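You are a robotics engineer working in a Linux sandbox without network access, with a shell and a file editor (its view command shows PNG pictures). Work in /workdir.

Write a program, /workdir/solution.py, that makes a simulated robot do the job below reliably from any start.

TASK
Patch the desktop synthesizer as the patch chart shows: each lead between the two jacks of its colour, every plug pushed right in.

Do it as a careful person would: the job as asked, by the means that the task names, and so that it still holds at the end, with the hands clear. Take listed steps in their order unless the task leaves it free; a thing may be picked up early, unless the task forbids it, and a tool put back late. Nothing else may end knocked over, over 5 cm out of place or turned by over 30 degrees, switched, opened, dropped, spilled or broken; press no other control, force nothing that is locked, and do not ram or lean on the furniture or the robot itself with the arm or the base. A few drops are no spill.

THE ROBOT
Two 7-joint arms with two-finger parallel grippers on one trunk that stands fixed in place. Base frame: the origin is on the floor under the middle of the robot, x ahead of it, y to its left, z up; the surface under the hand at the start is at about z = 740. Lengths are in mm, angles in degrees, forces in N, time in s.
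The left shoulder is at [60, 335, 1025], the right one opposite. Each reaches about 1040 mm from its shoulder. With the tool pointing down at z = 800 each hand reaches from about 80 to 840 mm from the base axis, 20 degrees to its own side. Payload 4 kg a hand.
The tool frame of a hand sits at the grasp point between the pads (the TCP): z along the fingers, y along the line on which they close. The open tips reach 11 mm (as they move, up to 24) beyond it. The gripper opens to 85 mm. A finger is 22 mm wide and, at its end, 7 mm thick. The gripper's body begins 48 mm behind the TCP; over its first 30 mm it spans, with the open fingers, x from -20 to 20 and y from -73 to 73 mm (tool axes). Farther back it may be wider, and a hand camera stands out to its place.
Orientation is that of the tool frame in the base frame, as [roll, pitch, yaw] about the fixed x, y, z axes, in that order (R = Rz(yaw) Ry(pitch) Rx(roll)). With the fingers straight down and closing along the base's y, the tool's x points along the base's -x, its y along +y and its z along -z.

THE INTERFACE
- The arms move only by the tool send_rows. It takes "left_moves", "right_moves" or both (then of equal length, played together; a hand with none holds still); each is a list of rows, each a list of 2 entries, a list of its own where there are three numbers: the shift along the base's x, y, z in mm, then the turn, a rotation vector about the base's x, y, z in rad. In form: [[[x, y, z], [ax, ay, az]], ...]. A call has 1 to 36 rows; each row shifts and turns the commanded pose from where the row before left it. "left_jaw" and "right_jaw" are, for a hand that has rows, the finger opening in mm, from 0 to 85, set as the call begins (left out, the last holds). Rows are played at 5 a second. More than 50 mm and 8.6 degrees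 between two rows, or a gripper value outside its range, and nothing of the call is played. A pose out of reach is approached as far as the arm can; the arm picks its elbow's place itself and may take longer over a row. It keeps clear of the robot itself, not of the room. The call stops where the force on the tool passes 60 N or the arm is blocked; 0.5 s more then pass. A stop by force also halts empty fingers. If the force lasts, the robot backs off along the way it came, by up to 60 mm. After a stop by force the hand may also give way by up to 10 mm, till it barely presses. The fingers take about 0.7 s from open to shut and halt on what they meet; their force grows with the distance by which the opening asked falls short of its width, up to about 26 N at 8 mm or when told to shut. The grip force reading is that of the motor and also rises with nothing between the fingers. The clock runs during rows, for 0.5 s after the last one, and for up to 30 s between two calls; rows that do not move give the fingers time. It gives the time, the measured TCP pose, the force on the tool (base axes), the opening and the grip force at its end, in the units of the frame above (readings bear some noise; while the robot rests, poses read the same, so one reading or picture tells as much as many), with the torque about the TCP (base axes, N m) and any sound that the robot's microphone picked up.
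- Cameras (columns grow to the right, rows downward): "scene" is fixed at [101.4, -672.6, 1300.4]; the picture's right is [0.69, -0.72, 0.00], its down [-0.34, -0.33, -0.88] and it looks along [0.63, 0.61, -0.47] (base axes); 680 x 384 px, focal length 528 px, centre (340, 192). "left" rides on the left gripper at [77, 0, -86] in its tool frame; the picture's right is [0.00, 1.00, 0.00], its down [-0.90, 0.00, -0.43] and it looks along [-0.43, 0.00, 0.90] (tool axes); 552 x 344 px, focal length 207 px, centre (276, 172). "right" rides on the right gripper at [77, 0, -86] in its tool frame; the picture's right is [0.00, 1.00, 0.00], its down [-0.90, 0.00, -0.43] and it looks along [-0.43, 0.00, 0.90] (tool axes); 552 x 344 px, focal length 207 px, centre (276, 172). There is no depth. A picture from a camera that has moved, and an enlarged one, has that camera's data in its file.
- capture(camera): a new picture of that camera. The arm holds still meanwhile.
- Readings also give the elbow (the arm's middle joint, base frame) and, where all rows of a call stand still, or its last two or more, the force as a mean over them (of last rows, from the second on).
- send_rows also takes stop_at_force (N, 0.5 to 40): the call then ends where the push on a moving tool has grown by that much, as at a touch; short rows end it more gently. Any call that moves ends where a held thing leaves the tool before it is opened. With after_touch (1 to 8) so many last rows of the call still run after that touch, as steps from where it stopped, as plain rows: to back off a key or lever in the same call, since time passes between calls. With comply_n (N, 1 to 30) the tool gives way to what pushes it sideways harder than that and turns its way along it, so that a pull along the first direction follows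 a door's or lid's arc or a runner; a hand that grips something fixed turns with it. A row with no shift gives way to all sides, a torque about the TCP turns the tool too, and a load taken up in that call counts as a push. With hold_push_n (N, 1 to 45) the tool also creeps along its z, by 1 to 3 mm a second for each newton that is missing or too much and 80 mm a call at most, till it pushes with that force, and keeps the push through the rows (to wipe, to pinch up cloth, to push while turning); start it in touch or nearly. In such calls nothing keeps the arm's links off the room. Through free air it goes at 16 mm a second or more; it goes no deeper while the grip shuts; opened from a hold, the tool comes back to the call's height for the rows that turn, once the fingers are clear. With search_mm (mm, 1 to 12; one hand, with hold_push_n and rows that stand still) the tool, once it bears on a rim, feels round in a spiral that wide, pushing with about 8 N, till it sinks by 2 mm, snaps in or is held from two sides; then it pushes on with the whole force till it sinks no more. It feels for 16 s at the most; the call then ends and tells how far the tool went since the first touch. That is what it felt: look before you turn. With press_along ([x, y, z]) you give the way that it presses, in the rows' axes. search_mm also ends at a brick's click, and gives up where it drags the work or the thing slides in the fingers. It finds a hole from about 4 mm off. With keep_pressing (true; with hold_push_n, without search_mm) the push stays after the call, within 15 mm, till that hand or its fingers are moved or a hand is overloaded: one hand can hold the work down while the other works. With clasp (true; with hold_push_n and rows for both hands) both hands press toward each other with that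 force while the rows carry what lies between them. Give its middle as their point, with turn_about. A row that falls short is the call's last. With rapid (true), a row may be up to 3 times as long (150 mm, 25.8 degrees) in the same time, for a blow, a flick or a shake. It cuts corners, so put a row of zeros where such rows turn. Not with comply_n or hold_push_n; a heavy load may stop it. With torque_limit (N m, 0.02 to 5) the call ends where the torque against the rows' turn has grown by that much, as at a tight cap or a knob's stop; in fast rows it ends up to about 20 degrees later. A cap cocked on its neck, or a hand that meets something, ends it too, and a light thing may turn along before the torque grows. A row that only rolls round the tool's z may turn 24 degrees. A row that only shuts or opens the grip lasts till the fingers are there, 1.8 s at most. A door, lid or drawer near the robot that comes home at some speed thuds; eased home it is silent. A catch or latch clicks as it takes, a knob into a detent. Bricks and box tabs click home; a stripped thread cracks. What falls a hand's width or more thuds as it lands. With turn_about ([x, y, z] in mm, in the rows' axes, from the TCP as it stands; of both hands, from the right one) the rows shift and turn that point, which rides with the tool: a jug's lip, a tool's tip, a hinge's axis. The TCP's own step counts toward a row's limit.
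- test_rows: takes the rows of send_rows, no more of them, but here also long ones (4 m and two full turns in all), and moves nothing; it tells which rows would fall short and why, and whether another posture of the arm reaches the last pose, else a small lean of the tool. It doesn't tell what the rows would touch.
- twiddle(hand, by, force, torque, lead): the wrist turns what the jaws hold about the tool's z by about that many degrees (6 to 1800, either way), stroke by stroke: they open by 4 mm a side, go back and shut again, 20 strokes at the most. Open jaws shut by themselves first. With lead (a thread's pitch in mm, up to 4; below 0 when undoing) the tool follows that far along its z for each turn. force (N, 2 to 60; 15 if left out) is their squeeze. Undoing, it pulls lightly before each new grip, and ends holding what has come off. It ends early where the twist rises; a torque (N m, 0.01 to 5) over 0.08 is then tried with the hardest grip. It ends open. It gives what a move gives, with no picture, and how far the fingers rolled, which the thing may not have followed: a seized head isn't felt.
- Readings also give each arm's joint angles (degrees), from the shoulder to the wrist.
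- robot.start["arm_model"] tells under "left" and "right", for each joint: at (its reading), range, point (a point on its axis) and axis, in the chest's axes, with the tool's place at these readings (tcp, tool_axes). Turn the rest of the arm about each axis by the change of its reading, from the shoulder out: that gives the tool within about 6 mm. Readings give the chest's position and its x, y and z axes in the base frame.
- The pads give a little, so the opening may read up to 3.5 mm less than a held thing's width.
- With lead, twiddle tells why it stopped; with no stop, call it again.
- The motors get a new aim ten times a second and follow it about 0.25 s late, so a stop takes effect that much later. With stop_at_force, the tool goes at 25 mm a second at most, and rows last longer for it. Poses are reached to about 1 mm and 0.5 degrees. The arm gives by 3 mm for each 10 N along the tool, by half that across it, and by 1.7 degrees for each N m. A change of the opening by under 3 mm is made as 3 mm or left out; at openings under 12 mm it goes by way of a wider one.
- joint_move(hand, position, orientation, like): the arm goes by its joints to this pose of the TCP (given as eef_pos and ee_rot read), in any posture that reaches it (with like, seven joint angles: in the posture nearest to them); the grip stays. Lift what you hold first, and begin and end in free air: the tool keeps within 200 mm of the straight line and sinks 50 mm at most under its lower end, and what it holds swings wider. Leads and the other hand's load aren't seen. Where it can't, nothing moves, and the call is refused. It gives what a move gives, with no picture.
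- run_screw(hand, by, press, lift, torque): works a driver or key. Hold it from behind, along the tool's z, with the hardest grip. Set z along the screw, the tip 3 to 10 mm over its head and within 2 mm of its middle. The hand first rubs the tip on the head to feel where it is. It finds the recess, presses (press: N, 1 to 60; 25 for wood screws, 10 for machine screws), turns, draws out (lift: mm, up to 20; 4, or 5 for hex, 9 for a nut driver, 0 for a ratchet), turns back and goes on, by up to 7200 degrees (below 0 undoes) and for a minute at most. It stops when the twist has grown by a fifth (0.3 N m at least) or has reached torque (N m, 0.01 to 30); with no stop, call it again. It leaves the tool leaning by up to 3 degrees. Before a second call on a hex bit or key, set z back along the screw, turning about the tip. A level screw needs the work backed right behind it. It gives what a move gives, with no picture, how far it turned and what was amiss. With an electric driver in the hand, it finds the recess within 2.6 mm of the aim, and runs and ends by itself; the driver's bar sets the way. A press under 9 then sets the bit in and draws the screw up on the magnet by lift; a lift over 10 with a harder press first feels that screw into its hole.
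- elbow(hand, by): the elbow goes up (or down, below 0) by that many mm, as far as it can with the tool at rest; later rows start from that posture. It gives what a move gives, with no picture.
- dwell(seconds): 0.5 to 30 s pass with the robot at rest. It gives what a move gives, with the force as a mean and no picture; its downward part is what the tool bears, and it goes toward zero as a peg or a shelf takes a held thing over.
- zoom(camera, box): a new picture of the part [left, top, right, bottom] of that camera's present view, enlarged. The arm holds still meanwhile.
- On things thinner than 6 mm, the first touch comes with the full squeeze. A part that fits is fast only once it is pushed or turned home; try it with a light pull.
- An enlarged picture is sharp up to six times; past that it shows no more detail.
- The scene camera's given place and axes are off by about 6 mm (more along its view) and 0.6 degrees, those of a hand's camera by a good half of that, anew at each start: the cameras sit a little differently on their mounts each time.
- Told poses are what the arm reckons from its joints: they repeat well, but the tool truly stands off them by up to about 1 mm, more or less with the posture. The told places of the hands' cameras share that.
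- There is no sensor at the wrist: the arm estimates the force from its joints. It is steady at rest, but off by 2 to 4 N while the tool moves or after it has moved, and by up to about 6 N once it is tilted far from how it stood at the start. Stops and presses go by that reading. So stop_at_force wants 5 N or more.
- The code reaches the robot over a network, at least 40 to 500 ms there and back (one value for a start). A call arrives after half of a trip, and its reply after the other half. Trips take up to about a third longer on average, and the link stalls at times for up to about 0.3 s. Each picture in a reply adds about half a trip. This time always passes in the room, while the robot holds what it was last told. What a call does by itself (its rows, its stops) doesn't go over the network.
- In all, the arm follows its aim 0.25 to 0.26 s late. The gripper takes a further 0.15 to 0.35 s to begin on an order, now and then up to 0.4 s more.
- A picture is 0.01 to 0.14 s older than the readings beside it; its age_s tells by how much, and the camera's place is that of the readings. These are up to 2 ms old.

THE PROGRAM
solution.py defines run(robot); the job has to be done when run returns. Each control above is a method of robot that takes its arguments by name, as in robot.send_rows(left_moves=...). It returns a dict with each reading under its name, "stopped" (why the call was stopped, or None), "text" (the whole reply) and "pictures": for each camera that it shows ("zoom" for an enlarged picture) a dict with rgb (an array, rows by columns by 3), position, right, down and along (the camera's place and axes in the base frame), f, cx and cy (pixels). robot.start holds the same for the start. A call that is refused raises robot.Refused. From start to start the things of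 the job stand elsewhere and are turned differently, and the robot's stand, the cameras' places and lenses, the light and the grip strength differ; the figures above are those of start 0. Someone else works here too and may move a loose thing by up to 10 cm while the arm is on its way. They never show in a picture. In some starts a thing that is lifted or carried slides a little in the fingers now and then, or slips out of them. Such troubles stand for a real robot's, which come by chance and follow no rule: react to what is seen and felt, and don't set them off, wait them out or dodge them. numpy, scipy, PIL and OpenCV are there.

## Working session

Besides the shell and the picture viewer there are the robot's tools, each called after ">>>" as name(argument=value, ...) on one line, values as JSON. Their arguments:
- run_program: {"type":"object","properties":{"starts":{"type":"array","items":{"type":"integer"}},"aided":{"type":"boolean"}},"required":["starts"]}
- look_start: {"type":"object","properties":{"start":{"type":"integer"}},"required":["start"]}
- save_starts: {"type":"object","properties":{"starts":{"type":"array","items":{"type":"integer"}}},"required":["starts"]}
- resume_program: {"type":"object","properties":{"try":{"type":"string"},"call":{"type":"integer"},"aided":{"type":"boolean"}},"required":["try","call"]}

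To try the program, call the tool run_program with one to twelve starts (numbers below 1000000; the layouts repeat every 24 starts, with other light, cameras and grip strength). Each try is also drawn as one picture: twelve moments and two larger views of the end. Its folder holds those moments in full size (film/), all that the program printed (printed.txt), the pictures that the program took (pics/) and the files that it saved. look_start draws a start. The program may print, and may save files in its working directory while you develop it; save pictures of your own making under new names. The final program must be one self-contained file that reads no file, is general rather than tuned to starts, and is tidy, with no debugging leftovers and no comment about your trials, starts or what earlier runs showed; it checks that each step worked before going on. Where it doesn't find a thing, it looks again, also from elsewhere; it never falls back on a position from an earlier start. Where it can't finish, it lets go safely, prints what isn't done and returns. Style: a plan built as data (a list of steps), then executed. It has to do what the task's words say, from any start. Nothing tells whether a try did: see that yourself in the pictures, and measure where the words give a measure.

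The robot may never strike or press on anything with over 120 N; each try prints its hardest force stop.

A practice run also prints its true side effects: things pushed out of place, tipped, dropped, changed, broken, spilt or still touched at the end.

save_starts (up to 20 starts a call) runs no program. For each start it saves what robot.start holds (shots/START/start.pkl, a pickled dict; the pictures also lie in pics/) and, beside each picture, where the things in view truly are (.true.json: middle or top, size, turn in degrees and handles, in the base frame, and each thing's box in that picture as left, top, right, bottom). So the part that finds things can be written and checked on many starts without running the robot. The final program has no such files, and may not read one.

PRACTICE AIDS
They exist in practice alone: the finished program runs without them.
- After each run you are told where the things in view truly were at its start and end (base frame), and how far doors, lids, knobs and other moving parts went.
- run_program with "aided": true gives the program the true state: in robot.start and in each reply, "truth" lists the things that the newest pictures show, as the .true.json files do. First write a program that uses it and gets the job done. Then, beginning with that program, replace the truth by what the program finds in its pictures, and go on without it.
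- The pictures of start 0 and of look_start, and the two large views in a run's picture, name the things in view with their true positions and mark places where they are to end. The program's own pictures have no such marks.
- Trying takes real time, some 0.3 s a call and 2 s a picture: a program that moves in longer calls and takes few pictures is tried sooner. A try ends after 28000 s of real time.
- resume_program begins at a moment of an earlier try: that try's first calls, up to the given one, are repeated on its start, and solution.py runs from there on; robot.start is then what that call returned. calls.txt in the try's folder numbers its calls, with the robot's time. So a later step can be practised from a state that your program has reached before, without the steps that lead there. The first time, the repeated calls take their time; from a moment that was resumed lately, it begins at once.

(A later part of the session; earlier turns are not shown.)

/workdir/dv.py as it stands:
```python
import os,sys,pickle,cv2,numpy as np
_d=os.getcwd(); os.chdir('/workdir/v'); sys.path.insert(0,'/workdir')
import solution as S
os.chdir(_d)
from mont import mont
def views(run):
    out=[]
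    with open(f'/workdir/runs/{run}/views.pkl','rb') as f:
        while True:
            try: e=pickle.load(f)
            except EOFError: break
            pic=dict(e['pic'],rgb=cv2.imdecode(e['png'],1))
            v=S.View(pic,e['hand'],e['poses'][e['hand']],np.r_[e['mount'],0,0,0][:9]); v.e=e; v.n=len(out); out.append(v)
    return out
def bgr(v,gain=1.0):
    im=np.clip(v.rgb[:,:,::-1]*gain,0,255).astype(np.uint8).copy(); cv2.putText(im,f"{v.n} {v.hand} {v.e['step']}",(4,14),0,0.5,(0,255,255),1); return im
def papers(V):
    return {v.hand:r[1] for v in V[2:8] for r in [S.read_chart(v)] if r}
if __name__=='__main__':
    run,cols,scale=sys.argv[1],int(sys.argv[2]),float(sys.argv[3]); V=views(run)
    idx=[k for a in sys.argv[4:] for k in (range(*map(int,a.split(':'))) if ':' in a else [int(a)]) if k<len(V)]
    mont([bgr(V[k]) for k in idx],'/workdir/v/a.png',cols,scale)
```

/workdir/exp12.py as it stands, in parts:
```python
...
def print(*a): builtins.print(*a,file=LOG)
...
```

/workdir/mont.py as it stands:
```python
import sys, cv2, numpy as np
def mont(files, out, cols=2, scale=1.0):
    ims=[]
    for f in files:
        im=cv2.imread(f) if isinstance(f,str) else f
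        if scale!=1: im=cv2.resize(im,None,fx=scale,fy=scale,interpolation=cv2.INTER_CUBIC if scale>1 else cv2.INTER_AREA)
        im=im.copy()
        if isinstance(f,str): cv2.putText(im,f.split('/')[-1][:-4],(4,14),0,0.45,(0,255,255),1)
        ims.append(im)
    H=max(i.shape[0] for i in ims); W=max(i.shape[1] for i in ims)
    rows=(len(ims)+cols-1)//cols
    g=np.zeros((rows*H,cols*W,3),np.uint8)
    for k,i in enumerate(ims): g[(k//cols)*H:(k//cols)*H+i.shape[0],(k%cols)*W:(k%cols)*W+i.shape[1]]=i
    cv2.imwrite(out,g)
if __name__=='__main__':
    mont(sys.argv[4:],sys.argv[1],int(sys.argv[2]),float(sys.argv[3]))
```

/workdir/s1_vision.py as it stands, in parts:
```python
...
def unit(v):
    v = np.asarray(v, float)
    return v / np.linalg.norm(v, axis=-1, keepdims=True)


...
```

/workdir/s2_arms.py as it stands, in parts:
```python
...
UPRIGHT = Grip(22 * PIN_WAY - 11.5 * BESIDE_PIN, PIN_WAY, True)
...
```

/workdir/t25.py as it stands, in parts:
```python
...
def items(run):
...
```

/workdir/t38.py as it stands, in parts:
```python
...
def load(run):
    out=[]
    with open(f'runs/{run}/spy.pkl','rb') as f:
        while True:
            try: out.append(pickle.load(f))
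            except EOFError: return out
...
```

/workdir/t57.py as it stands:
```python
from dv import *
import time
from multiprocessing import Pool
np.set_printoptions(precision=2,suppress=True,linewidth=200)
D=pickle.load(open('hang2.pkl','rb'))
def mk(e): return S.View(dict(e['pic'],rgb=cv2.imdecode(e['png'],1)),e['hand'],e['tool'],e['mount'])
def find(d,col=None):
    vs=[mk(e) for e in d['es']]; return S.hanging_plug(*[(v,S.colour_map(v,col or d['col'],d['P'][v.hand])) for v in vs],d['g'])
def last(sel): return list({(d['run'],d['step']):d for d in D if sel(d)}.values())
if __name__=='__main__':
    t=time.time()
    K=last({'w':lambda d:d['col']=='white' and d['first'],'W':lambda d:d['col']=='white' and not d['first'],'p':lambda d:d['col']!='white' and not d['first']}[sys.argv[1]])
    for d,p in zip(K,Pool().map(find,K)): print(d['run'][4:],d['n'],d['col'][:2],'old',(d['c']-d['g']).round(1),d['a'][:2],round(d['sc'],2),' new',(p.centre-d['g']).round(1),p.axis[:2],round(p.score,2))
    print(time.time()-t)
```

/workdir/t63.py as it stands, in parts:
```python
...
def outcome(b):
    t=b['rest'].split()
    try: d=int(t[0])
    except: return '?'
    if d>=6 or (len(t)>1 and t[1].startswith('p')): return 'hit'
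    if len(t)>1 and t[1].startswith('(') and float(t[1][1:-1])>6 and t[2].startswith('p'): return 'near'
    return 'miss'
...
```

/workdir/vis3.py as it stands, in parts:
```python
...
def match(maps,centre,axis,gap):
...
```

View /workdir/v/a.png

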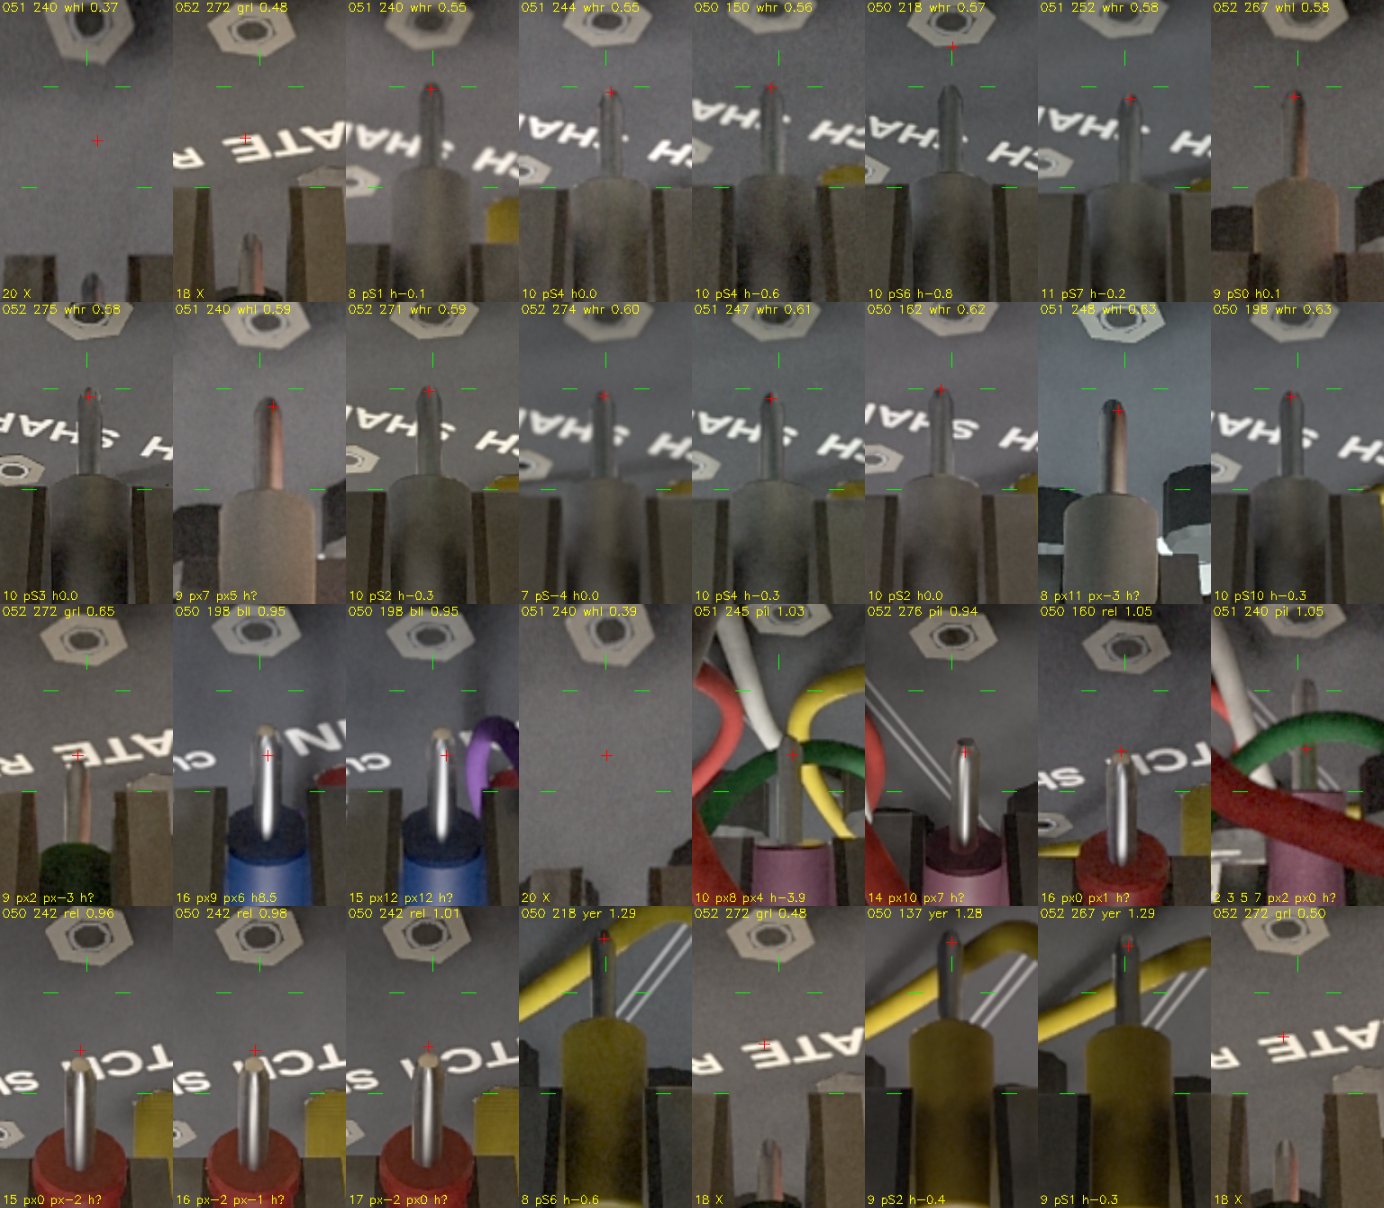

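```bash
cd /workdir; cat > t66.py <<'E'
from t63 import *
seen=set(); R=[]
for b in B:
    key=(b['name'],b['tag'])
    if key in seen: continue
    seen.add(key)
    if b['jo'] is None: continue
    t=b['rest'].split(); d=int(t[0]); o=outcome(b)
    d2=float(t[1][1:-1]) if len(t)>1 and t[1].startswith('(') else None
    if d2 is not None and d2-d>1.6 and b['tag']!='pil': o='near'
    R.append(dict(b,o=o,d=d,d2=d2,lat=b['u']-b['jo'][1],picked=abs(b['grip'][0][0]-S.UPRIGHT.centre[0])+abs(b['grip'][0][2]-S.UPRIGHT.centre[2])>0.5))
print(len(R), 'el',np.percentile([r['el'] for r in R],[0,50,100]))
for pk in (0,1):
  for o in ('hit','near','miss'):
    x=np.array([(r['lat'],abs(r['lat']),r['w'],r['jo'][0],r['d'],r['d']+r['w']) for r in R if r['o']==o and r['picked']==pk and r['tag']!='pil'])
    print(pk,o,len(x),x.mean(0).round(2),x.std(0).round(2))
for lo,hi in ((0,.3),(.3,.6),(.6,.9),(.9,1.2),(1.2,5)):
    x=[r['o'] for r in R if lo<=abs(r['lat'])<hi and r['tag']!='pil']; print(lo,hi,[x.count(o) for o in ('hit','near','miss')])
for pk in (0,1):
  for lo,hi in ((-9,-2.5),(-2.5,-1.5),(-1.5,-.5),(-.5,.5),(.5,1.5),(1.5,9)):
    x=[r['o'] for r in R if lo<=r['w']<hi and r['tag']!='pil' and r['picked']==pk]; print(pk,'w',lo,hi,[x.count(o) for o in ('hit','near','miss')])
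for r in R:
    if r['o']!='hit' and r['name'][:3]!='050' and r['tag']!='pil': print(r['name'][-3:],r['tag'],int(r['picked']),f"lat {r['lat']:.1f} w {r['w']:.1f} ja {r['jo'][0]:.1f} sum {r['d']+r['w']:.1f} |",r['rest'][:46])
E
python3 t66.py
```

```text
507 el [25.32 29.52 33.58]
0 hit 77 [-0.12  0.8  -0.23  0.41  8.38  8.15] [1.03 0.66 0.71 0.66 1.13 1.27]
0 near 4 [-0.01  0.48 -0.3   0.25  3.    2.7 ] [0.53 0.22 0.57 1.14 1.87 2.44]
0 miss 21 [ 0.36  0.77 -0.11  0.06  0.76  0.65] [0.81 0.44 0.59 0.5  0.87 0.94]
1 hit 296 [ 0.02  0.73 -0.87  0.37  9.28  8.4 ] [0.93 0.58 1.24 0.63 1.37 1.29]
1 near 18 [ 0.06  0.63 -1.24  0.55  2.39  1.14] [0.73 0.38 1.18 0.73 1.38 1.15]
1 miss 59 [ 0.37  0.98 -1.1   0.2   1.64  0.54] [1.09 0.6  1.51 0.7  1.42 1.02]
0 0.3 [102, 6, 12]
0.3 0.6 [85, 5, 15]
0.6 0.9 [59, 8, 16]
0.9 1.2 [48, 2, 17]
1.2 5 [79, 1, 20]
0 w -9 -2.5 [1, 0, 0]
0 w -2.5 -1.5 [2, 0, 0]
0 w -1.5 -0.5 [22, 2, 5]
0 w -0.5 0.5 [44, 1, 12]
0 w 0.5 1.5 [7, 1, 4]
0 w 1.5 9 [1, 0, 0]
1 w -9 -2.5 [32, 4, 13]
1 w -2.5 -1.5 [41, 4, 11]
1 w -1.5 -0.5 [96, 5, 10]
1 w -0.5 0.5 [105, 4, 17]
1 w 0.5 1.5 [18, 1, 5]
1 w 1.5 9 [4, 0, 3]
240 grl 1 lat 0.6 w -4.4 ja 1.5 sum -0.4 | 4 10 pS-5 h0.1
240 bll 1 lat 0.9 w -2.8 ja 0.5 sum 0.2 | 3 11 pS1 h-0.1
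240 orl 1 lat 0.7 w -4.2 ja 0.8 sum -1.2 | 3 11 pS2 h0.0
243 yel 1 lat 0.8 w -0.4 ja -0.4 sum 0.6 | 1 5 0 9 pS5 h0.0
243 pul 1 lat -0.5 w -0.0 ja -0.6 sum 1.0 | 1 9 pS1 h-0.8
243 rel 1 lat 1.5 w 0.4 ja -1.7 sum 1.4 | 1 9 pS2 h-1.0
243 whl 1 lat 1.2 w -0.0 ja -0.8 sum -0.0 | 0 8 pS2 h-0.5
243 grl 1 lat 1.8 w -2.0 ja -0.9 sum 1.0 | 3 10 pS-2 h-0.7
244 rel 1 lat 0.0 w 0.2 ja 0.6 sum 0.2 | 0 0 7 pS2 h0.1
244 whl 0 lat -1.1 w 0.0 ja 0.8 sum 0.0 | 0 0 7 pS1 h0.4
244 bll 1 lat -2.1 w -1.2 ja 1.1 sum 0.8 | 2 1 3 2 11 pS5 h-0.2
245 pir 1 lat 0.6 w 0.6 ja 1.3 sum 0.6 | 0 0 8 pS0 h0.6
245 orr 1 lat -1.0 w -0.0 ja 0.6 sum 1.0 | 1 8 px7 pS2 h0.0
247 yel 0 lat 1.2 w 0.8 ja -0.6 sum 1.8 | 1 8 pS0 h-0.7
247 rel 1 lat 1.9 w 1.6 ja -0.9 sum 1.6 | 0 7 pS0 h-0.8
247 grr 0 lat 0.6 w 0.0 ja 0.0 sum 1.0 | 1 9 pS4 h-0.6
247 pir 0 lat -0.7 w 0.6 ja 0.0 sum -0.4 | -1 -1 3 0 0 0 1 2 4 4 6 px0 px1 h-1.3
248 orl 1 lat -2.8 w 0.4 ja 1.1 sum 0.4 | 0 0 1 1 1 2 2 2 3 4 4 6 px4 px-2 h?
249 whr 1 lat 1.0 w -1.0 ja 0.7 sum 1.0 | 2 2 9 pS0 h0.3
249 grr 1 lat 1.3 w -0.2 ja 0.8 sum -0.2 | 0 -1 6 px5 pS-2 h0.2
250 pur 1 lat -0.7 w -1.8 ja 0.2 sum 1.2 | 3 11 pS0 h-0.5
250 whl 1 lat -0.5 w -0.2 ja -0.4 sum -0.2 | 0 8 pS2 h-0.1
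250 pir 0 lat 0.5 w 0.8 ja -0.6 sum -0.2 | -1 7 pS1 h-0.3
251 pul 0 lat 0.3 w 0.2 ja -0.1 sum 0.2 | 0 8 pS0 h-0.5
251 rel 0 lat 1.3 w -0.6 ja 0.2 sum 1.4 | 2 8 pS2 h-0.4
251 pir 0 lat -1.0 w 0.6 ja 0.9 sum 0.6 | 0 8 pS4 h-0.4
251 blr 1 lat 0.5 w 1.0 ja 0.5 sum 1.0 | 0 -1 4 -1 0 8 pS4 h-0.2
252 whl 0 lat -1.2 w 0.2 ja 1.0 sum 1.2 | 1 0 9 pS2 h0.1
252 pir 1 lat 0.8 w 0.0 ja -0.1 sum 2.0 | 2 9 pS4 h-0.2
252 blr 0 lat 0.8 w 0.0 ja -0.3 sum 2.0 | 2 8 pS6 h-0.4
253 whl 1 lat -1.3 w -0.2 ja -0.4 sum 1.8 | 2 0 9 pS4 h0.0
253 pir 1 lat 0.7 w 0.6 ja -1.3 sum 0.6 | 0 0 8 pS2 h0.1
264 whr 1 lat 0.6 w -2.6 ja 0.1 sum 1.4 | 4 (10.8) pS0 h-0.3
264 whl 1 lat 0.0 w 0.2 ja 0.2 sum 2.2 | 2 (8.7) pS-1 h0.5
264 orl 1 lat -0.4 w -3.2 ja 0.6 sum -0.2 | 3 (3.4) 10 px1 pS-4 h0.2
265 yer 1 lat 0.3 w -1.2 ja 0.1 sum 2.8 | 4 (5.9) 3 (5.6) 2 (2.3) 5 (6.2) px8 pS2 h1.9
265 blr 1 lat -0.0 w -0.2 ja 0.8 sum 1.8 | 2 (7.6) pS-2 h-0.4
265 orr 0 lat -0.2 w -0.2 ja 0.2 sum 2.8 | 3 (4.9) 3 (4.8) 0 (0.3) 3 (4.4) 1 (0.9) 1 (3.5
266 whr 1 lat 0.8 w -1.8 ja 0.7 sum 3.2 | 5 (10.4) pS5 h-0.4
266 grl 1 lat 0.2 w -3.0 ja 1.3 sum -0.0 | 3 (9.4) pS-4 h0.0
266 pir 0 lat 0.4 w 0.6 ja 1.1 sum 6.6 | 6 (8.1) pS8 h0.3
266 bll 1 lat -1.3 w -1.0 ja 2.0 sum -0.0 | 1 (8.1) pS2 h0.1
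266 orl 1 lat 0.8 w -1.8 ja 0.9 sum -1.8 | 0 (5.4) 7 (7.7) 6 (7.0) 8 (8.2) X
267 grl 1 lat 1.9 w -2.6 ja 1.1 sum 0.4 | 3 (3.1) 10 pS3 h-0.2
267 bll 1 lat 1.2 w -2.0 ja 0.8 sum 0.0 | 2 (2.3) 10 pS2 h-0.1
267 blr 0 lat 1.0 w -0.0 ja 0.2 sum 1.0 | 1 (0.9) 8 pS1 h-0.6
267 orl 1 lat 0.5 w -2.0 ja 0.3 sum -0.0 | 2 (2.3) 10 pS4 h-0.4
269 grl 1 lat 1.7 w 1.6 ja 0.4 sum 0.6 | -1 (-0.7) -1 (-0.6) 8 pS2 h-0.3
271 rer 1 lat -0.8 w -0.0 ja -0.1 sum 2.0 | 2 (5.2) 9 px7 pS-1 h-0.4
271 blr 1 lat -0.8 w -1.0 ja 0.4 sum 1.0 | 2 (8.5) pS-1 h-0.3
272 grl 1 lat -0.4 w -0.8 ja 0.5 sum 2.2 | 3 (6.0) px3 px-1 h?
273 yer 1 lat -1.2 w -2.6 ja -0.3 sum 0.4 | 3 (10.0) pS3 h-0.3
273 pul 1 lat -0.5 w -0.6 ja 1.0 sum 0.4 | 1 (1.1) 8 pS1 h-0.2
273 pur 1 lat -0.7 w -2.6 ja 0.7 sum 1.4 | 4 (3.7) 11 pS2 h-0.1
273 rel 1 lat -0.6 w 1.4 ja 0.7 sum 1.4 | 0 (5.8) 7 (7.3) 6 (7.2) 7 (7.8) 6 (7.2) 6 (7.7
274 yel 0 lat 0.8 w -0.6 ja -0.2 sum 0.4 | 1 (0.9) 8 pS2 h-0.2
274 pul 1 lat 1.2 w -1.6 ja 1.0 sum -0.6 | 1 (0.7) 8 pS3 h-0.2
274 grl 0 lat -0.8 w -0.8 ja -1.6 sum 1.2 | 2 (5.6) 8 (8.2) X
274 bll 1 lat 0.8 w -0.2 ja 2.4 sum 0.8 | 1 (4.2) 1 (4.9) 0 (0.3) 1 (1.3) 0 (0.4) 0 (0.4
276 yel 1 lat 0.6 w -0.8 ja 0.5 sum 0.2 | 1 (7.6) pS-2 h0.4
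276 pul 0 lat 0.6 w -0.8 ja 1.3 sum 0.2 | 1 (8.2) pS-4 h0.1
276 grl 1 lat 1.2 w -2.4 ja -0.2 sum 0.6 | 3 (6.6) pS-6 h0.6
277 pur 1 lat 0.9 w -3.0 ja 0.7 sum 1.0 | 4 (10.1) pS0 h-0.1
277 whr 1 lat 0.2 w -1.6 ja -0.6 sum 1.4 | 3 (9.8) pS-2 h0.0
277 whl 1 lat -1.9 w 1.2 ja -0.0 sum 1.2 | 0 (0.1) 0 (0.6) 0 (0.8) 1 (1.2) 1 (1.8) 2 (2.3
277 grl 1 lat -1.1 w -3.2 ja -0.7 sum 0.8 | 4 (3.7) 4 (4.1) 4 (4.0) 4 (4.6) 4 (4.8) 4 (4.9
```

```bash
cd /workdir; cat >> t66.py <<'E'
from scipy.optimize import minimize
print('----')
Q=[r for r in R if r['tag']!='pil' and abs(r['w'])<5.5]
for r in Q:
    if r['name'][:3]=='050' and r['d']<=5 : r['o']='miss'
y=np.array([r['o']!='hit' for r in Q]); 
def fit(names,X):
    X=np.c_[np.ones(len(Q)),X]
    f=lambda b:np.sum(np.logaddexp(0,X@b)-y*(X@b))
    o=minimize(f,np.zeros(X.shape[1])); print(round(o.fun,1),dict(zip(['1']+names,zip(o.x.round(2),np.sqrt(np.diag(o.hess_inv)).round(2)))))
g=lambda k:np.array([k(r) for r in Q])
sg=g(lambda r:1 if r['tag'][2]=='l' else -1)
lat,ja,w,u,js=g(lambda r:r['lat']),g(lambda r:r['jo'][0]),g(lambda r:r['w']),g(lambda r:r['u']),g(lambda r:r['jo'][1])
fit([],np.zeros((len(Q),0)))
fit(['lat','lat2'],np.c_[lat,lat**2]); fit(['slat','lat2','left'],np.c_[lat*sg,lat**2,sg])
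fit(['slat','lat2','left','ja','ja2','w','w2'],np.c_[lat*sg,lat**2,sg,ja,ja**2,w,w**2])
fit(['u2','js2','ujs','left'],np.c_[u**2,js**2,u*js,sg])
print('u',u.std(),'js',js.std(),np.corrcoef(u,js)[0,1])
G={}
for r in Q: G.setdefault((r['name'],r['tag'][2]),[]).append((r['u'],r['jo'][1],r['lat'],r['jo'][0],r['o']!='hit'))
M=np.array([np.mean(v,0) for v in G.values()]); print('between',M.std(0).round(2),'within',np.mean([np.std(v,0) for v in G.values()],0).round(2))
for k,v in sorted(G.items(),key=lambda kv:-np.mean(kv[1],0)[4])[:14]: print(k,np.mean(v,0).round(2))
for r in R:
    if (r['name'][-3:],r['tag']) in (('160','rel'),('198','bll'),('242','rel')): print(r['name'],r['lat'],r['w'],r['jo'],r['rest'])
E
python3 t66.py | sed -n '/----/,$p'
```

```text
----
246.6 {'1': (np.float64(-1.29), np.float64(0.11))}
241.9 {'1': (np.float64(-1.43), np.float64(0.15)), 'lat': (np.float64(0.34), np.float64(0.12)), 'lat2': (np.float64(0.09), np.float64(0.09))}
237.6 {'1': (np.float64(-1.33), np.float64(0.14)), 'slat': (np.float64(0.18), np.float64(0.12)), 'lat2': (np.float64(-0.01), np.float64(0.09)), 'left': (np.float64(0.44), np.float64(0.12))}
230.5 {'1': (np.float64(-1.45), np.float64(0.19)), 'slat': (np.float64(0.16), np.float64(0.11)), 'lat2': (np.float64(-0.01), np.float64(0.09)), 'left': (np.float64(0.46), np.float64(0.13)), 'ja': (np.float64(-0.6), np.float64(0.2)), 'ja2': (np.float64(0.22), np.float64(0.17)), 'w': (np.float64(-0.03), np.float64(0.12)), 'w2': (np.float64(0.08), np.float64(0.04))}
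237.7 {'1': (np.float64(-1.41), np.float64(0.18)), 'u2': (np.float64(0.03), np.float64(0.1)), 'js2': (np.float64(-0.13), np.float64(0.23)), 'ujs': (np.float64(0.23), np.float64(0.22)), 'left': (np.float64(0.41), np.float64(0.13))}
u 1.089502279872925 js 0.6589953057040773 0.4823766759728827
between [1.02 0.41 0.81 0.39 0.2 ] within [0.32 0.48 0.5  0.49 0.29]
('050_start163', 'l') [2.46 0.9  1.56 0.57 0.71]
('051_start243', 'l') [ 1.34  0.62  0.72 -0.59  0.71]
('052_start274', 'l') [1.37 0.5  0.86 0.14 0.67]
('052_start276', 'l') [1.2  0.28 0.92 0.71 0.6 ]
('050_start242', 'l') [-1.   -0.24 -0.76  0.17  0.57]
('050_start170', 'r') [1.07 0.14 0.93 0.11 0.5 ]
('050_start194', 'l') [0.9  0.15 0.75 0.13 0.5 ]
('052_start277', 'r') [ 1.05  0.45  0.6  -0.06  0.5 ]
('050_start174', 'l') [1.2  0.04 1.16 0.6  0.43]
('050_start218', 'l') [ 0.31  0.52 -0.2   0.29  0.43]
('051_start240', 'l') [1.17 0.56 0.61 0.98 0.43]
('051_start244', 'l') [-1.66 -0.67 -0.99  0.57  0.43]
('052_start266', 'l') [-0.03  0.49 -0.52  0.85  0.43]
('052_start267', 'l') [0.4  0.05 0.35 0.21 0.43]
050_start160 -0.1501928576099617 -0.1999999999999993 (np.float64(1.3926058131966554), np.float64(-0.6498039702915945)) 1 s 5 rel 5
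050_start198 1.0635960917433978 1.6000000000000016 (np.float64(-0.21432685951849634), np.float64(0.3364004611863954)) 0 s 4 bll 4
050_start242 -0.6221806311455005 0.4000000000000003 (np.float64(-0.7196194330423522), np.float64(-0.3776950506343369)) 0 s 6 px2 px-2 h?
```

```bash
cd /workdir; cat >> t66.py <<'E'
print('+++')
def mo(r):
    p,ax=r['e']['poses'][r['e']['hand']]; d=r['jacks'][r['j']]-r['tip']; return d@S.unit(ax[:,2]*[1,1,0]),d@ax[:,1]
m=g(mo); print('model off',m.mean(0),m.std(0))
js2,ja2=js-m[:,1],ja-m[:,0]; lat2=u-js2
print('ja2',ja2.mean(),ja2.std(),'js2',js2.mean(),js2.std(),'lat2',lat2.mean(),lat2.std(),np.corrcoef(u,js2)[0,1])
for h in (1,-1): print(h,[x[sg==h].mean().round(2) for x in (u,js2,lat2,ja2,m[:,0],m[:,1])])
def fit(names,X,k=None):
    k=np.ones(len(Q),bool) if k is None else k
    X=np.c_[np.ones(len(Q)),X][k]
    f=lambda b:np.sum(np.logaddexp(0,X@b)-y[k]*(X@b))
    o=minimize(f,np.zeros(X.shape[1])); print(round(o.fun,1),' '.join(f'{n} {a:.2f}±{b:.2f}' for n,a,b in zip(['1']+names,o.x,np.sqrt(np.diag(o.hess_inv)))))
for k in (None,sg==1,sg==-1):
    fit(['lat','lat2','ja','ja2','ma','ms','w','w2'],np.c_[lat2,lat2**2,ja2,ja2**2,m[:,0],m[:,1],w,w**2],k)
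    fit(['u','u2','js','js2'],np.c_[u,u**2,js2,js2**2],k)
for h in (1,-1):
  for lo,hi in ((-5,-1.2),(-1.2,-.6),(-.6,0),(0,.6),(.6,1.2),(1.2,5)):
    k=(sg==h)&(lat2>=lo)&(lat2<hi); print(h,lo,hi,k.sum(),y[k].mean().round(2))
E
python3 t66.py | sed -n '/+++/,$p'
```

```text
+++
model off [0.2  0.01] [0.46 0.54]
ja2 0.1516711308781811 0.46684202728740043 js2 0.04024096726621193 0.3744831908255636 lat2 0.0704968730900613 0.8560048289410199 0.7285639559578478
1 [np.float64(0.2), np.float64(-0.01), np.float64(0.2), np.float64(0.27), np.float64(0.17), np.float64(0.17)]
-1 [np.float64(0.03), np.float64(0.08), np.float64(-0.06), np.float64(0.04), np.float64(0.22), np.float64(-0.14)]
230.9 1 -1.78±0.20 lat 0.36±0.13 lat2 0.38±0.12 ja -0.45±0.28 ja2 0.11±0.36 ma -0.40±0.24 ms -0.17±0.21 w -0.05±0.12 w2 0.10±0.04
238.4 1 -1.60±0.17 u 0.47±0.16 u2 0.16±0.09 js -0.85±0.49 js2 0.30±0.73
124.9 1 -1.40±0.28 lat 0.31±0.15 lat2 0.31±0.14 ja -1.35±0.45 ja2 0.91±0.46 ma -0.51±0.34 ms -0.19±0.28 w 0.06±0.21 w2 0.13±0.07
135.5 1 -1.11±0.25 u 0.37±0.20 u2 0.10±0.10 js -0.56±0.66 js2 -0.33±0.99
95.9 1 -1.74±0.34 lat 0.37±0.32 lat2 0.24±0.30 ja 0.08±0.59 ja2 -2.03±1.17 ma -0.15±0.46 ms -0.50±0.49 w 0.01±0.18 w2 0.07±0.06
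98.8 1 -1.98±0.26 u 0.34±0.29 u2 0.11±0.23 js -0.75±0.74 js2 1.18±1.13
1 -5 -1.2 28 0.25
1 -1.2 -0.6 28 0.14
1 -0.6 0 32 0.34
1 0 0.6 41 0.22
1 0.6 1.2 68 0.32
1 1.2 5 33 0.42
-1 -5 -1.2 8 0.12
-1 -1.2 -0.6 41 0.17
-1 -0.6 0 80 0.08
-1 0 0.6 71 0.18
-1 0.6 1.2 37 0.19
-1 1.2 5 6 0.17
```

```bash
cd /workdir; python3 - <<'E'
from t63 import *
seen=set()
for b in B:
    key=(b['name'],b['tag']); first=key not in seen; seen.add(key)
    if (abs(b['w'])>4.3 or b['s']<0.55 or abs(b['u'])>3.2): print(b['name'],b['tag'],'FIRST' if first else '',f"w {b['w']:.1f} u {b['u']:.1f} s {b['s']:.2f}",b['rest'][:28])
print()
import glob,collections
C=collections.Counter()
for run in sorted(glob.glob('runs/04[4-9]_*')+glob.glob('runs/050_*')):
    try: L=open(run+'/log.txt').read().split('\n')
    except: continue
    for i,l in enumerate(L):
        if re.match(r'SAY s -?\d+',l):
            st=L[i-1][6:]; st='None' if st.startswith('None') else st.split(': ')[1][:40] if ': ' in st else st[:30]
            nxt=[x[4:] for x in L[i+1:i+40] if x.startswith('SAY')][:2]
            ok=any(x.startswith('pS') for x in nxt) and nxt[0].startswith('p')
            C[st,min(int(l.split()[2]),9),ok]+=1
for k in sorted(C): print(k,C[k])
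E
```

```text
050_start137 yer  w 7.0 u 0.0 s 1.28 9 pS2 h-0.4
050_start160 rel  w -8.4 u -0.4 s 1.05 16 px0 px1 h?
050_start160 rel  w -9.0 u -0.6 s 1.02 16 px1 px0 h?
050_start160 rel  w -9.0 u -0.2 s 0.97 17 px1 px1 h?
050_start160 rel  w -9.0 u 0.2 s 0.89 15 px1 px0 h?
050_start160 whr FIRST w -2.8 u 0.6 s 0.53 12 pS9 h-0.3
050_start162 orr FIRST w -7.4 u -1.4 s 0.93 8 px4 pS-1 h0.2
050_start174 yer  w 5.6 u 0.2 s 1.27 10 pS0 h0.2
050_start174 pil FIRST w -6.0 u 0.6 s 0.78 1 s 9 px7 px4 h6.8
050_start198 bll  w -9.0 u 1.2 s 0.95 16 px9 px6 h8.5
050_start198 bll  w -9.0 u 2.0 s 0.95 15 px12 px12 h?
050_start198 bll  w -9.0 u 1.8 s 0.92 15 px12 px12 h9.4
050_start198 bll  w -5.2 u 1.4 s 0.95 15 px12 px12 h?
050_start198 orr FIRST w -7.2 u -1.2 s 1.00 8 pS0 h-0.2
050_start218 yer  w 7.4 u -0.2 s 1.29 8 pS6 h-0.6
050_start218 whr FIRST w 5.4 u 0.2 s 0.57 10 pS6 h-0.8
050_start242 rel  w -7.6 u -0.6 s 1.01 17 px-2 px0 h?
050_start242 rel  w -8.0 u -0.6 s 0.98 16 px-2 px-1 h?
050_start242 rel  w -8.2 u -1.0 s 1.00 16 px0 px0 h?
050_start242 rel  w -8.0 u -0.8 s 0.96 15 px0 px-2 h?
051_start240 yer  w 6.2 u 0.2 s 1.26 9 pS3 h-0.4
051_start240 whr  w -0.4 u -0.2 s 0.55 8 pS1 h-0.1
051_start240 whl  w -9.0 u 0.2 s 0.39 20 X
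051_start240 whr  w -0.6 u -0.4 s 0.55 9 pS2 h-0.5
051_start240 whl  w -7.6 u 1.6 s 0.37 20 X
051_start240 grl FIRST w -4.4 u 1.0 s 0.74 4 10 pS-5 h0.1
051_start240 pil FIRST w -5.0 u 2.0 s 0.73 2 3 2 3 6 3 3 5 3 5 5 3 2 3 
051_start240 pil  w -4.8 u 1.6 s 0.94 6 px6 px5 h8.6
051_start240 pil  w -8.2 u 1.2 s 1.05 2 3 5 7 px2 px0 h?
051_start245 pil  w -8.0 u 1.6 s 1.15 6 px9 px7 h?
051_start245 pil  w -9.0 u 2.0 s 1.03 10 px8 px4 h-3.9
051_start248 whl  w -9.0 u -3.4 s 0.39 21 X
051_start251 pil  w -8.2 u 0.8 s 0.86 4 1 4 4 2 3 2 1 1 2 2 4 2 2 
051_start252 pil  w -4.4 u -1.2 s 1.00 5 px7 px2 h?
051_start252 pil  w 0.6 u -3.4 s 1.00 -6 -5 -5 -5 -5 -5 -5 -6 -4 -
052_start267 yer  w 6.4 u 0.6 s 1.29 9 pS1 h-0.3
052_start271 yer  w 6.8 u -0.6 s 1.29 7 pS-1 h-0.7
052_start272 grl  w -9.0 u -1.2 s 0.65 9 px2 px-3 h?
052_start272 grl  w -7.2 u -2.0 s 0.48 18 X
052_start272 grl  w -6.2 u -2.0 s 0.50 18 X
052_start276 pil  w -4.8 u 1.4 s 1.13 6 (6.3) px9 px3 h?
052_start276 pil  w -6.4 u 0.8 s 1.02 10 px10 px5 h?
052_start276 pil  w -8.6 u 2.0 s 0.94 14 px10 px7 h?
052_start276 pil  w -8.6 u 2.2 s 0.80 17 X
052_start277 whl  w -8.0 u -3.0 s 0.75 20 X
052_start277 grl  w -5.4 u -2.6 s 1.07 8 px6 px0 h-1.7

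('None', 4, False) 1
('None', 5, False) 1
('None', 6, False) 2
('None', 9, False) 1
('None', 9, True) 6
('it sank and bears again, or is held from', 4, False) 1
('it sank and bears again, or is held from', 6, True) 1
('it sank and bears again, or is held from', 8, True) 3
('it sank and bears again, or is held from', 9, False) 2
('it sank and bears again, or is held from', 9, True) 40
```

```bash
cd /workdir; python3 - <<'E'
import glob,re,numpy as np
for run in sorted(glob.glob('runs/05[0-2]_*')):
    L=open(run+'/log.txt').read().split('\n'); step=''; last=None; out=[]; seen=set(); holder=''
    for l in L:
        if l.startswith('====='):
            if last: out.append(last); last=None
            step=l[6:]
        m=re.match(r'hanging (\w+) Plug\(centre=array\((.*?)\), axis=array\((.*?)\), score=(.*?)\) off (.*)',l)
        if m: last=(step,m.group(1),np.array(eval(m.group(3))),float(m.group(4)),m.group(5))
    for s,c,a,sc,off in out:
        if c in seen and sc>0.4: print(run[5:],s,a,'tilt',round(np.degrees(np.arccos(-a[2]))),round(sc,2),off)
        seen.add(c)
E
```

```text
050_start160 make_ready red [-0.1  -0.18 -0.98] tilt 11 0.85 [-6.2  -0.76  3.17]
050_start198 make_ready blue [-0.29  0.27 -0.92] tilt 23 0.89 [-43.58  31.17  21.83]
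050_start198 catch pink [ 0.07  0.26 -0.96] tilt 16 0.7 [-48.75 -40.46 -14.4 ]
050_start242 make_ready red [-0.11 -0.16 -0.98] tilt 11 0.89 [-8.9   3.19  3.05]
051_start240 make_ready pink [-0.51  0.15 -0.85] tilt 32 0.74 [-26.37  35.92  24.81]
051_start240 catch pink [-0.14 -0.29 -0.95] tilt 18 0.43 [-29.28  30.26  21.47]
051_start241 make_ready pink [-0.48  0.18 -0.86] tilt 31 0.72 [-19.9   32.87  31.82]
051_start241 make_ready pink [-0.5   0.12 -0.86] tilt 31 0.73 [-26.76  28.9   25.07]
051_start243 make_ready pink [-0.45 -0.01 -0.89] tilt 27 0.69 [-29.51  36.66  23.79]
051_start243 catch pink [-0.37 -0.01 -0.93] tilt 22 0.54 [-35.63  30.46  18.81]
051_start245 make_ready pink [-0.4   0.07 -0.92] tilt 23 0.46 [-35.64  36.64  23.62]
051_start247 catch pink [-0.04  0.   -1.  ] tilt 0 0.7 [ -7.49 -10.55  -3.26]
051_start248 make_ready orange [-0.36  0.13 -0.92] tilt 23 0.84 [-35.33  50.18   9.91]
051_start251 catch pink [-0.43  0.   -0.9 ] tilt 26 0.62 [-38.49  31.96  23.82]
051_start251 catch pink [-0.38  0.05 -0.92] tilt 23 0.47 [-39.03  31.25  20.72]
051_start252 make_ready pink [-0.12 -0.09 -0.99] tilt 8 0.44 [-18.37  27.5   29.2 ]
051_start252 catch pink [-0.4   0.28 -0.87] tilt 30 0.74 [-24.51  26.37  23.86]
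051_start252 make_ready pink [-0.44  0.27 -0.86] tilt 31 0.75 [-29.41  29.15  21.13]
052_start271 make_ready pink [-0.51  0.24 -0.83] tilt 34 0.81 [-19.94  37.14  24.04]
052_start271 catch pink [-0.52  0.24 -0.82] tilt 35 0.83 [-21.82  35.72  21.82]
052_start271 catch pink [-0.49  0.19 -0.85] tilt 32 0.8 [-21.42  34.9   21.91]
052_start271 catch pink [-0.51  0.23 -0.83] tilt 34 0.82 [-21.65  35.63  21.61]
052_start272 make_ready green [-0.32 -0.43 -0.84] tilt 33 0.79 [-59.49  41.42  25.4 ]
052_start273 make_ready red [-0.03 -0.29 -0.96] tilt 16 0.85 [-5.   -2.18  7.77]
052_start274 make_ready green [-0.49 -0.03 -0.87] tilt 30 0.93 [-42.91  32.18  20.43]
052_start275 catch white [ 0.02  0.02 -1.  ] tilt 0 0.41 [ 0.09 -5.55  1.29]
052_start276 make_ready pink [-0.5   0.37 -0.79] tilt 38 0.75 [-25.37  35.89  32.05]
052_start276 catch pink [-0.47  0.35 -0.81] tilt 36 0.77 [-24.74  36.5   31.7 ]
052_start276 catch pink [-0.56  0.41 -0.72] tilt 44 0.71 [-24.93  36.13  34.33]
052_start277 make_ready white [-0.25 -0.3  -0.92] tilt 23 0.65 [ 0.52 -6.62 10.04]
```

```bash
cd /workdir; grep -n "hanging white\|NOHANG\|at rest" runs/052_start275/log.txt | cut -c1-200; grep -n "^  pic\|hanging white" runs/052_start275/log.txt | grep -B2 "hanging white" | grep pic | awk '{print $3}' | tr '\n' ' '
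```

```text
243:hanging white Plug(centre=array([557.65, -73.77, 931.54]), axis=array([-0.  ,  0.07, -1.  ]), score=0.2634626688838544) off [ 2.76 -8.12  2.16]
246:hanging white Plug(centre=array([552.32, -66.55, 937.11]), axis=array([ 0.  ,  0.03, -1.  ]), score=0.27261252726413643) off [-2.57 -0.9   7.73]
249:hanging white Plug(centre=array([552.29, -66.54, 937.09]), axis=array([ 0.  ,  0.04, -1.  ]), score=0.27510145153075255) off [-2.6  -0.89  7.72]
252:hanging white Plug(centre=array([552.26, -66.53, 937.28]), axis=array([-0.  ,  0.03, -1.  ]), score=0.275972170401965) off [-2.63 -0.89  7.9 ]
253:SETBACK the hanging white plug was not seen at rest
260:hanging white Plug(centre=array([555.84, -71.46, 931.2 ]), axis=array([ 0.08,  0.05, -1.  ]), score=0.3755869733258898) off [ 0.75 -5.32  1.82]
263:hanging white Plug(centre=array([558.62, -74.76, 928.38]), axis=array([ 0.2 , -0.23, -0.95]), score=0.36263758229197307) off [ 3.53 -8.62 -0.99]
266:hanging white Plug(centre=array([ 604.93, -135.22,  892.02]), axis=array([ 0.01,  0.04, -1.  ]), score=0.2539288902415981) off [ 49.84 -69.08 -37.35]
269:hanging white Plug(centre=array([555.74, -71.6 , 931.1 ]), axis=array([ 0.07,  0.03, -1.  ]), score=0.39126676273287336) off [ 0.65 -5.45  1.72]
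270:SETBACK the hanging white plug was not seen at rest
277:hanging white Plug(centre=array([560.16, -77.26, 923.45]), axis=array([ 0.15, -0.44, -0.88]), score=0.3703859992279722) off [  4.97 -10.91  -5.83]
280:hanging white Plug(centre=array([564.42, -82.96, 921.73]), axis=array([ 0.  , -0.03, -1.  ]), score=0.2939515370003199) off [  9.23 -16.62  -7.55]
283:hanging white Plug(centre=array([557.55, -74.98, 928.93]), axis=array([ 0.15, -0.24, -0.96]), score=0.3812358598591359) off [ 2.36 -8.63 -0.35]
286:hanging white Plug(centre=array([560.06, -77.25, 923.53]), axis=array([ 0.14, -0.44, -0.88]), score=0.3696262042624413) off [  4.87 -10.9   -5.74]
287:SETBACK the hanging white plug was not seen at rest
294:hanging white Plug(centre=array([551.81, -66.45, 937.65]), axis=array([ 0.02,  0.03, -1.  ]), score=0.2581002528247751) off [-3.28 -0.2   8.37]
297:hanging white Plug(centre=array([551.84, -66.69, 937.56]), axis=array([ 0.  ,  0.03, -1.  ]), score=0.2682210928560072) off [-3.26 -0.44  8.29]
300:hanging white Plug(centre=array([551.7 , -66.4 , 937.63]), axis=array([ 0.01,  0.02, -1.  ]), score=0.2628243684309321) off [-3.39 -0.15  8.35]
303:hanging white Plug(centre=array([555.05, -71.97, 930.91]), axis=array([ 0.03,  0.02, -1.  ]), score=0.40206562927418193) off [-0.04 -5.72  1.63]
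306:hanging white Plug(centre=array([555.18, -71.8 , 930.57]), axis=array([ 0.02,  0.02, -1.  ]), score=0.4056962413683474) off [ 0.09 -5.55  1.29]
48 49 50 51 52 53 54 55 56 57 58 59 60 61 62 63 64 65 66 67 68 69 70 71 72 73 74 75 76 77 78 79 80 81 
```

```bash
cd /workdir; python3 dv.py 052_start275 4 0.7 48 49 56 57 64 65 80 81; cat t58.py | head -50; python3 -c "
import pickle
H=pickle.load(open('hang2.pkl','rb')); print(len(H), type(H), type(H[0]) if isinstance(H,list) else list(H)[:2])"; sed -n 295,299p s1_vision.py; grep -n "^SIDES\|^RIMS\|^CORE\|^PARTS" s1_vision.py
```

```text
from t57 import *
def f(d): return find(d,'white').score
K=last(lambda d:d['col']!='white' and d['first'])
R=Pool().map(find,K)
dp=np.array([p.centre-d['c'] for p,d in zip(R,K)]); da=np.array([p.axis-d['a'] for p,d in zip(R,K)])
print(len(K),'moved',np.percentile(np.linalg.norm(dp,axis=1),[50,90,99,100]),'tilted',np.percentile(np.linalg.norm(da,axis=1),[50,90,99,100]),'score',np.percentile([p.score for p in R],[0,1,10,50]))
print('tilt old',np.percentile([np.linalg.norm(d['a'][:2]) for d in K],[10,50,90,100]),'new',np.percentile([np.linalg.norm(p.axis[:2]) for p in R],[10,50,90,100]))
print('false white',np.percentile(Pool().map(f,K[::2]),[50,90,97,100]))
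549 <class 'list'> <class 'dict'>
                  for k in (-1, 1)])
RIMS = np.array([(12, -4), (12, -1.5), (12, 1.5), (12, 4), (-12, -5.1), (-12, 5.1)])
CORE = np.array([(s, x) for s in (-9, -3, 3, 9) for x in (-3, 0, 3)])
PARTS = np.array([0, 1] * 6 + [3, 4] * 2 + [2] * 4 + [3, 4])[:, None] == np.arange(5)

294:SIDES = np.array([(s, k * r) for s, r in [(10, 6), (6, 6), (2, 6), (-2, 6), (-6, 6), (-10, 6), (-15, 3.7), (-18, 3.2)]
296:RIMS = np.array([(12, -4), (12, -1.5), (12, 1.5), (12, 4), (-12, -5.1), (-12, 5.1)])
297:CORE = np.array([(s, x) for s in (-9, -3, 3, 9) for x in (-3, 0, 3)])
298:PARTS = np.array([0, 1] * 6 + [3, 4] * 2 + [2] * 4 + [3, 4])[:, None] == np.arange(5)
```

View /workdir/v/a.png

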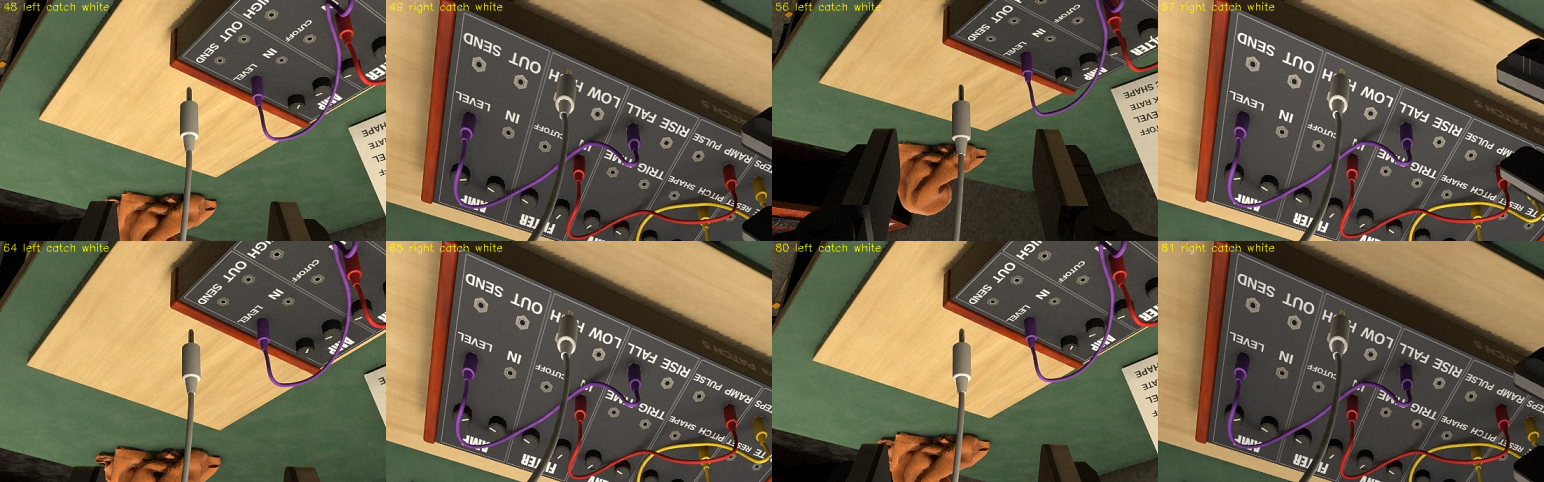

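```bash
cd /workdir; cat t57.py | head -40; cat t56.py | head -40
```

```text
from dv import *
import time
from multiprocessing import Pool
np.set_printoptions(precision=2,suppress=True,linewidth=200)
D=pickle.load(open('hang2.pkl','rb'))
def mk(e): return S.View(dict(e['pic'],rgb=cv2.imdecode(e['png'],1)),e['hand'],e['tool'],e['mount'])
def find(d,col=None):
    vs=[mk(e) for e in d['es']]; return S.hanging_plug(*[(v,S.colour_map(v,col or d['col'],d['P'][v.hand])) for v in vs],d['g'])
def last(sel): return list({(d['run'],d['step']):d for d in D if sel(d)}.values())
if __name__=='__main__':
    t=time.time()
    K=last({'w':lambda d:d['col']=='white' and d['first'],'W':lambda d:d['col']=='white' and not d['first'],'p':lambda d:d['col']!='white' and not d['first']}[sys.argv[1]])
    for d,p in zip(K,Pool().map(find,K)): print(d['run'][4:],d['n'],d['col'][:2],'old',(d['c']-d['g']).round(1),d['a'][:2],round(d['sc'],2),' new',(p.centre-d['g']).round(1),p.axis[:2],round(p.score,2))
    print(time.time()-t)
from dv import *
import re,glob
def cases(run):
    L=open(f'runs/{run}/log.txt').read().split('\n'); V=views(run)
    ch=next(l for l in L if l.startswith('chart')); P={h:np.array(re.search(h+r"': array\(\[([^\]]*)",ch)[1].split(','),float) for h in S.SIDE}
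    pics=[]; seen={}; out=[]; step=0
    for l in L:
        if l.startswith('====='): step+=1
        if l.startswith('  pic'): pics.append(int(l.split()[1]))
        if l.startswith('hanging'):
            n=[np.array(re.split(r'[ ,]+',x.strip()),float) for x in re.findall(r'\[([^\]]*)\]',l)]; col=l.split()[1]
            first=seen.setdefault(col,step)==step
            vs=sorted((V[k] for k in pics[-2:]),key=lambda v:v.eye[2])
            out.append(dict(run=run,col=col,first=first,step=step,c=n[0],a=n[1],g=n[0]-n[2],sc=float(re.search(r'score=([\d.e-]+)',l)[1]),P=P,n=pics[-1],
              es=[dict(pic=dict(v.e['pic']),png=v.e['png'],hand=v.hand,tool=v.tool,mount=v.e['mount']) for v in vs]))
    return out
D=[c for d in sorted(glob.glob('runs/05[01]_*')) for c in cases(d[5:])]
pickle.dump(D,open('hang2.pkl','wb')); print(len(D))
```

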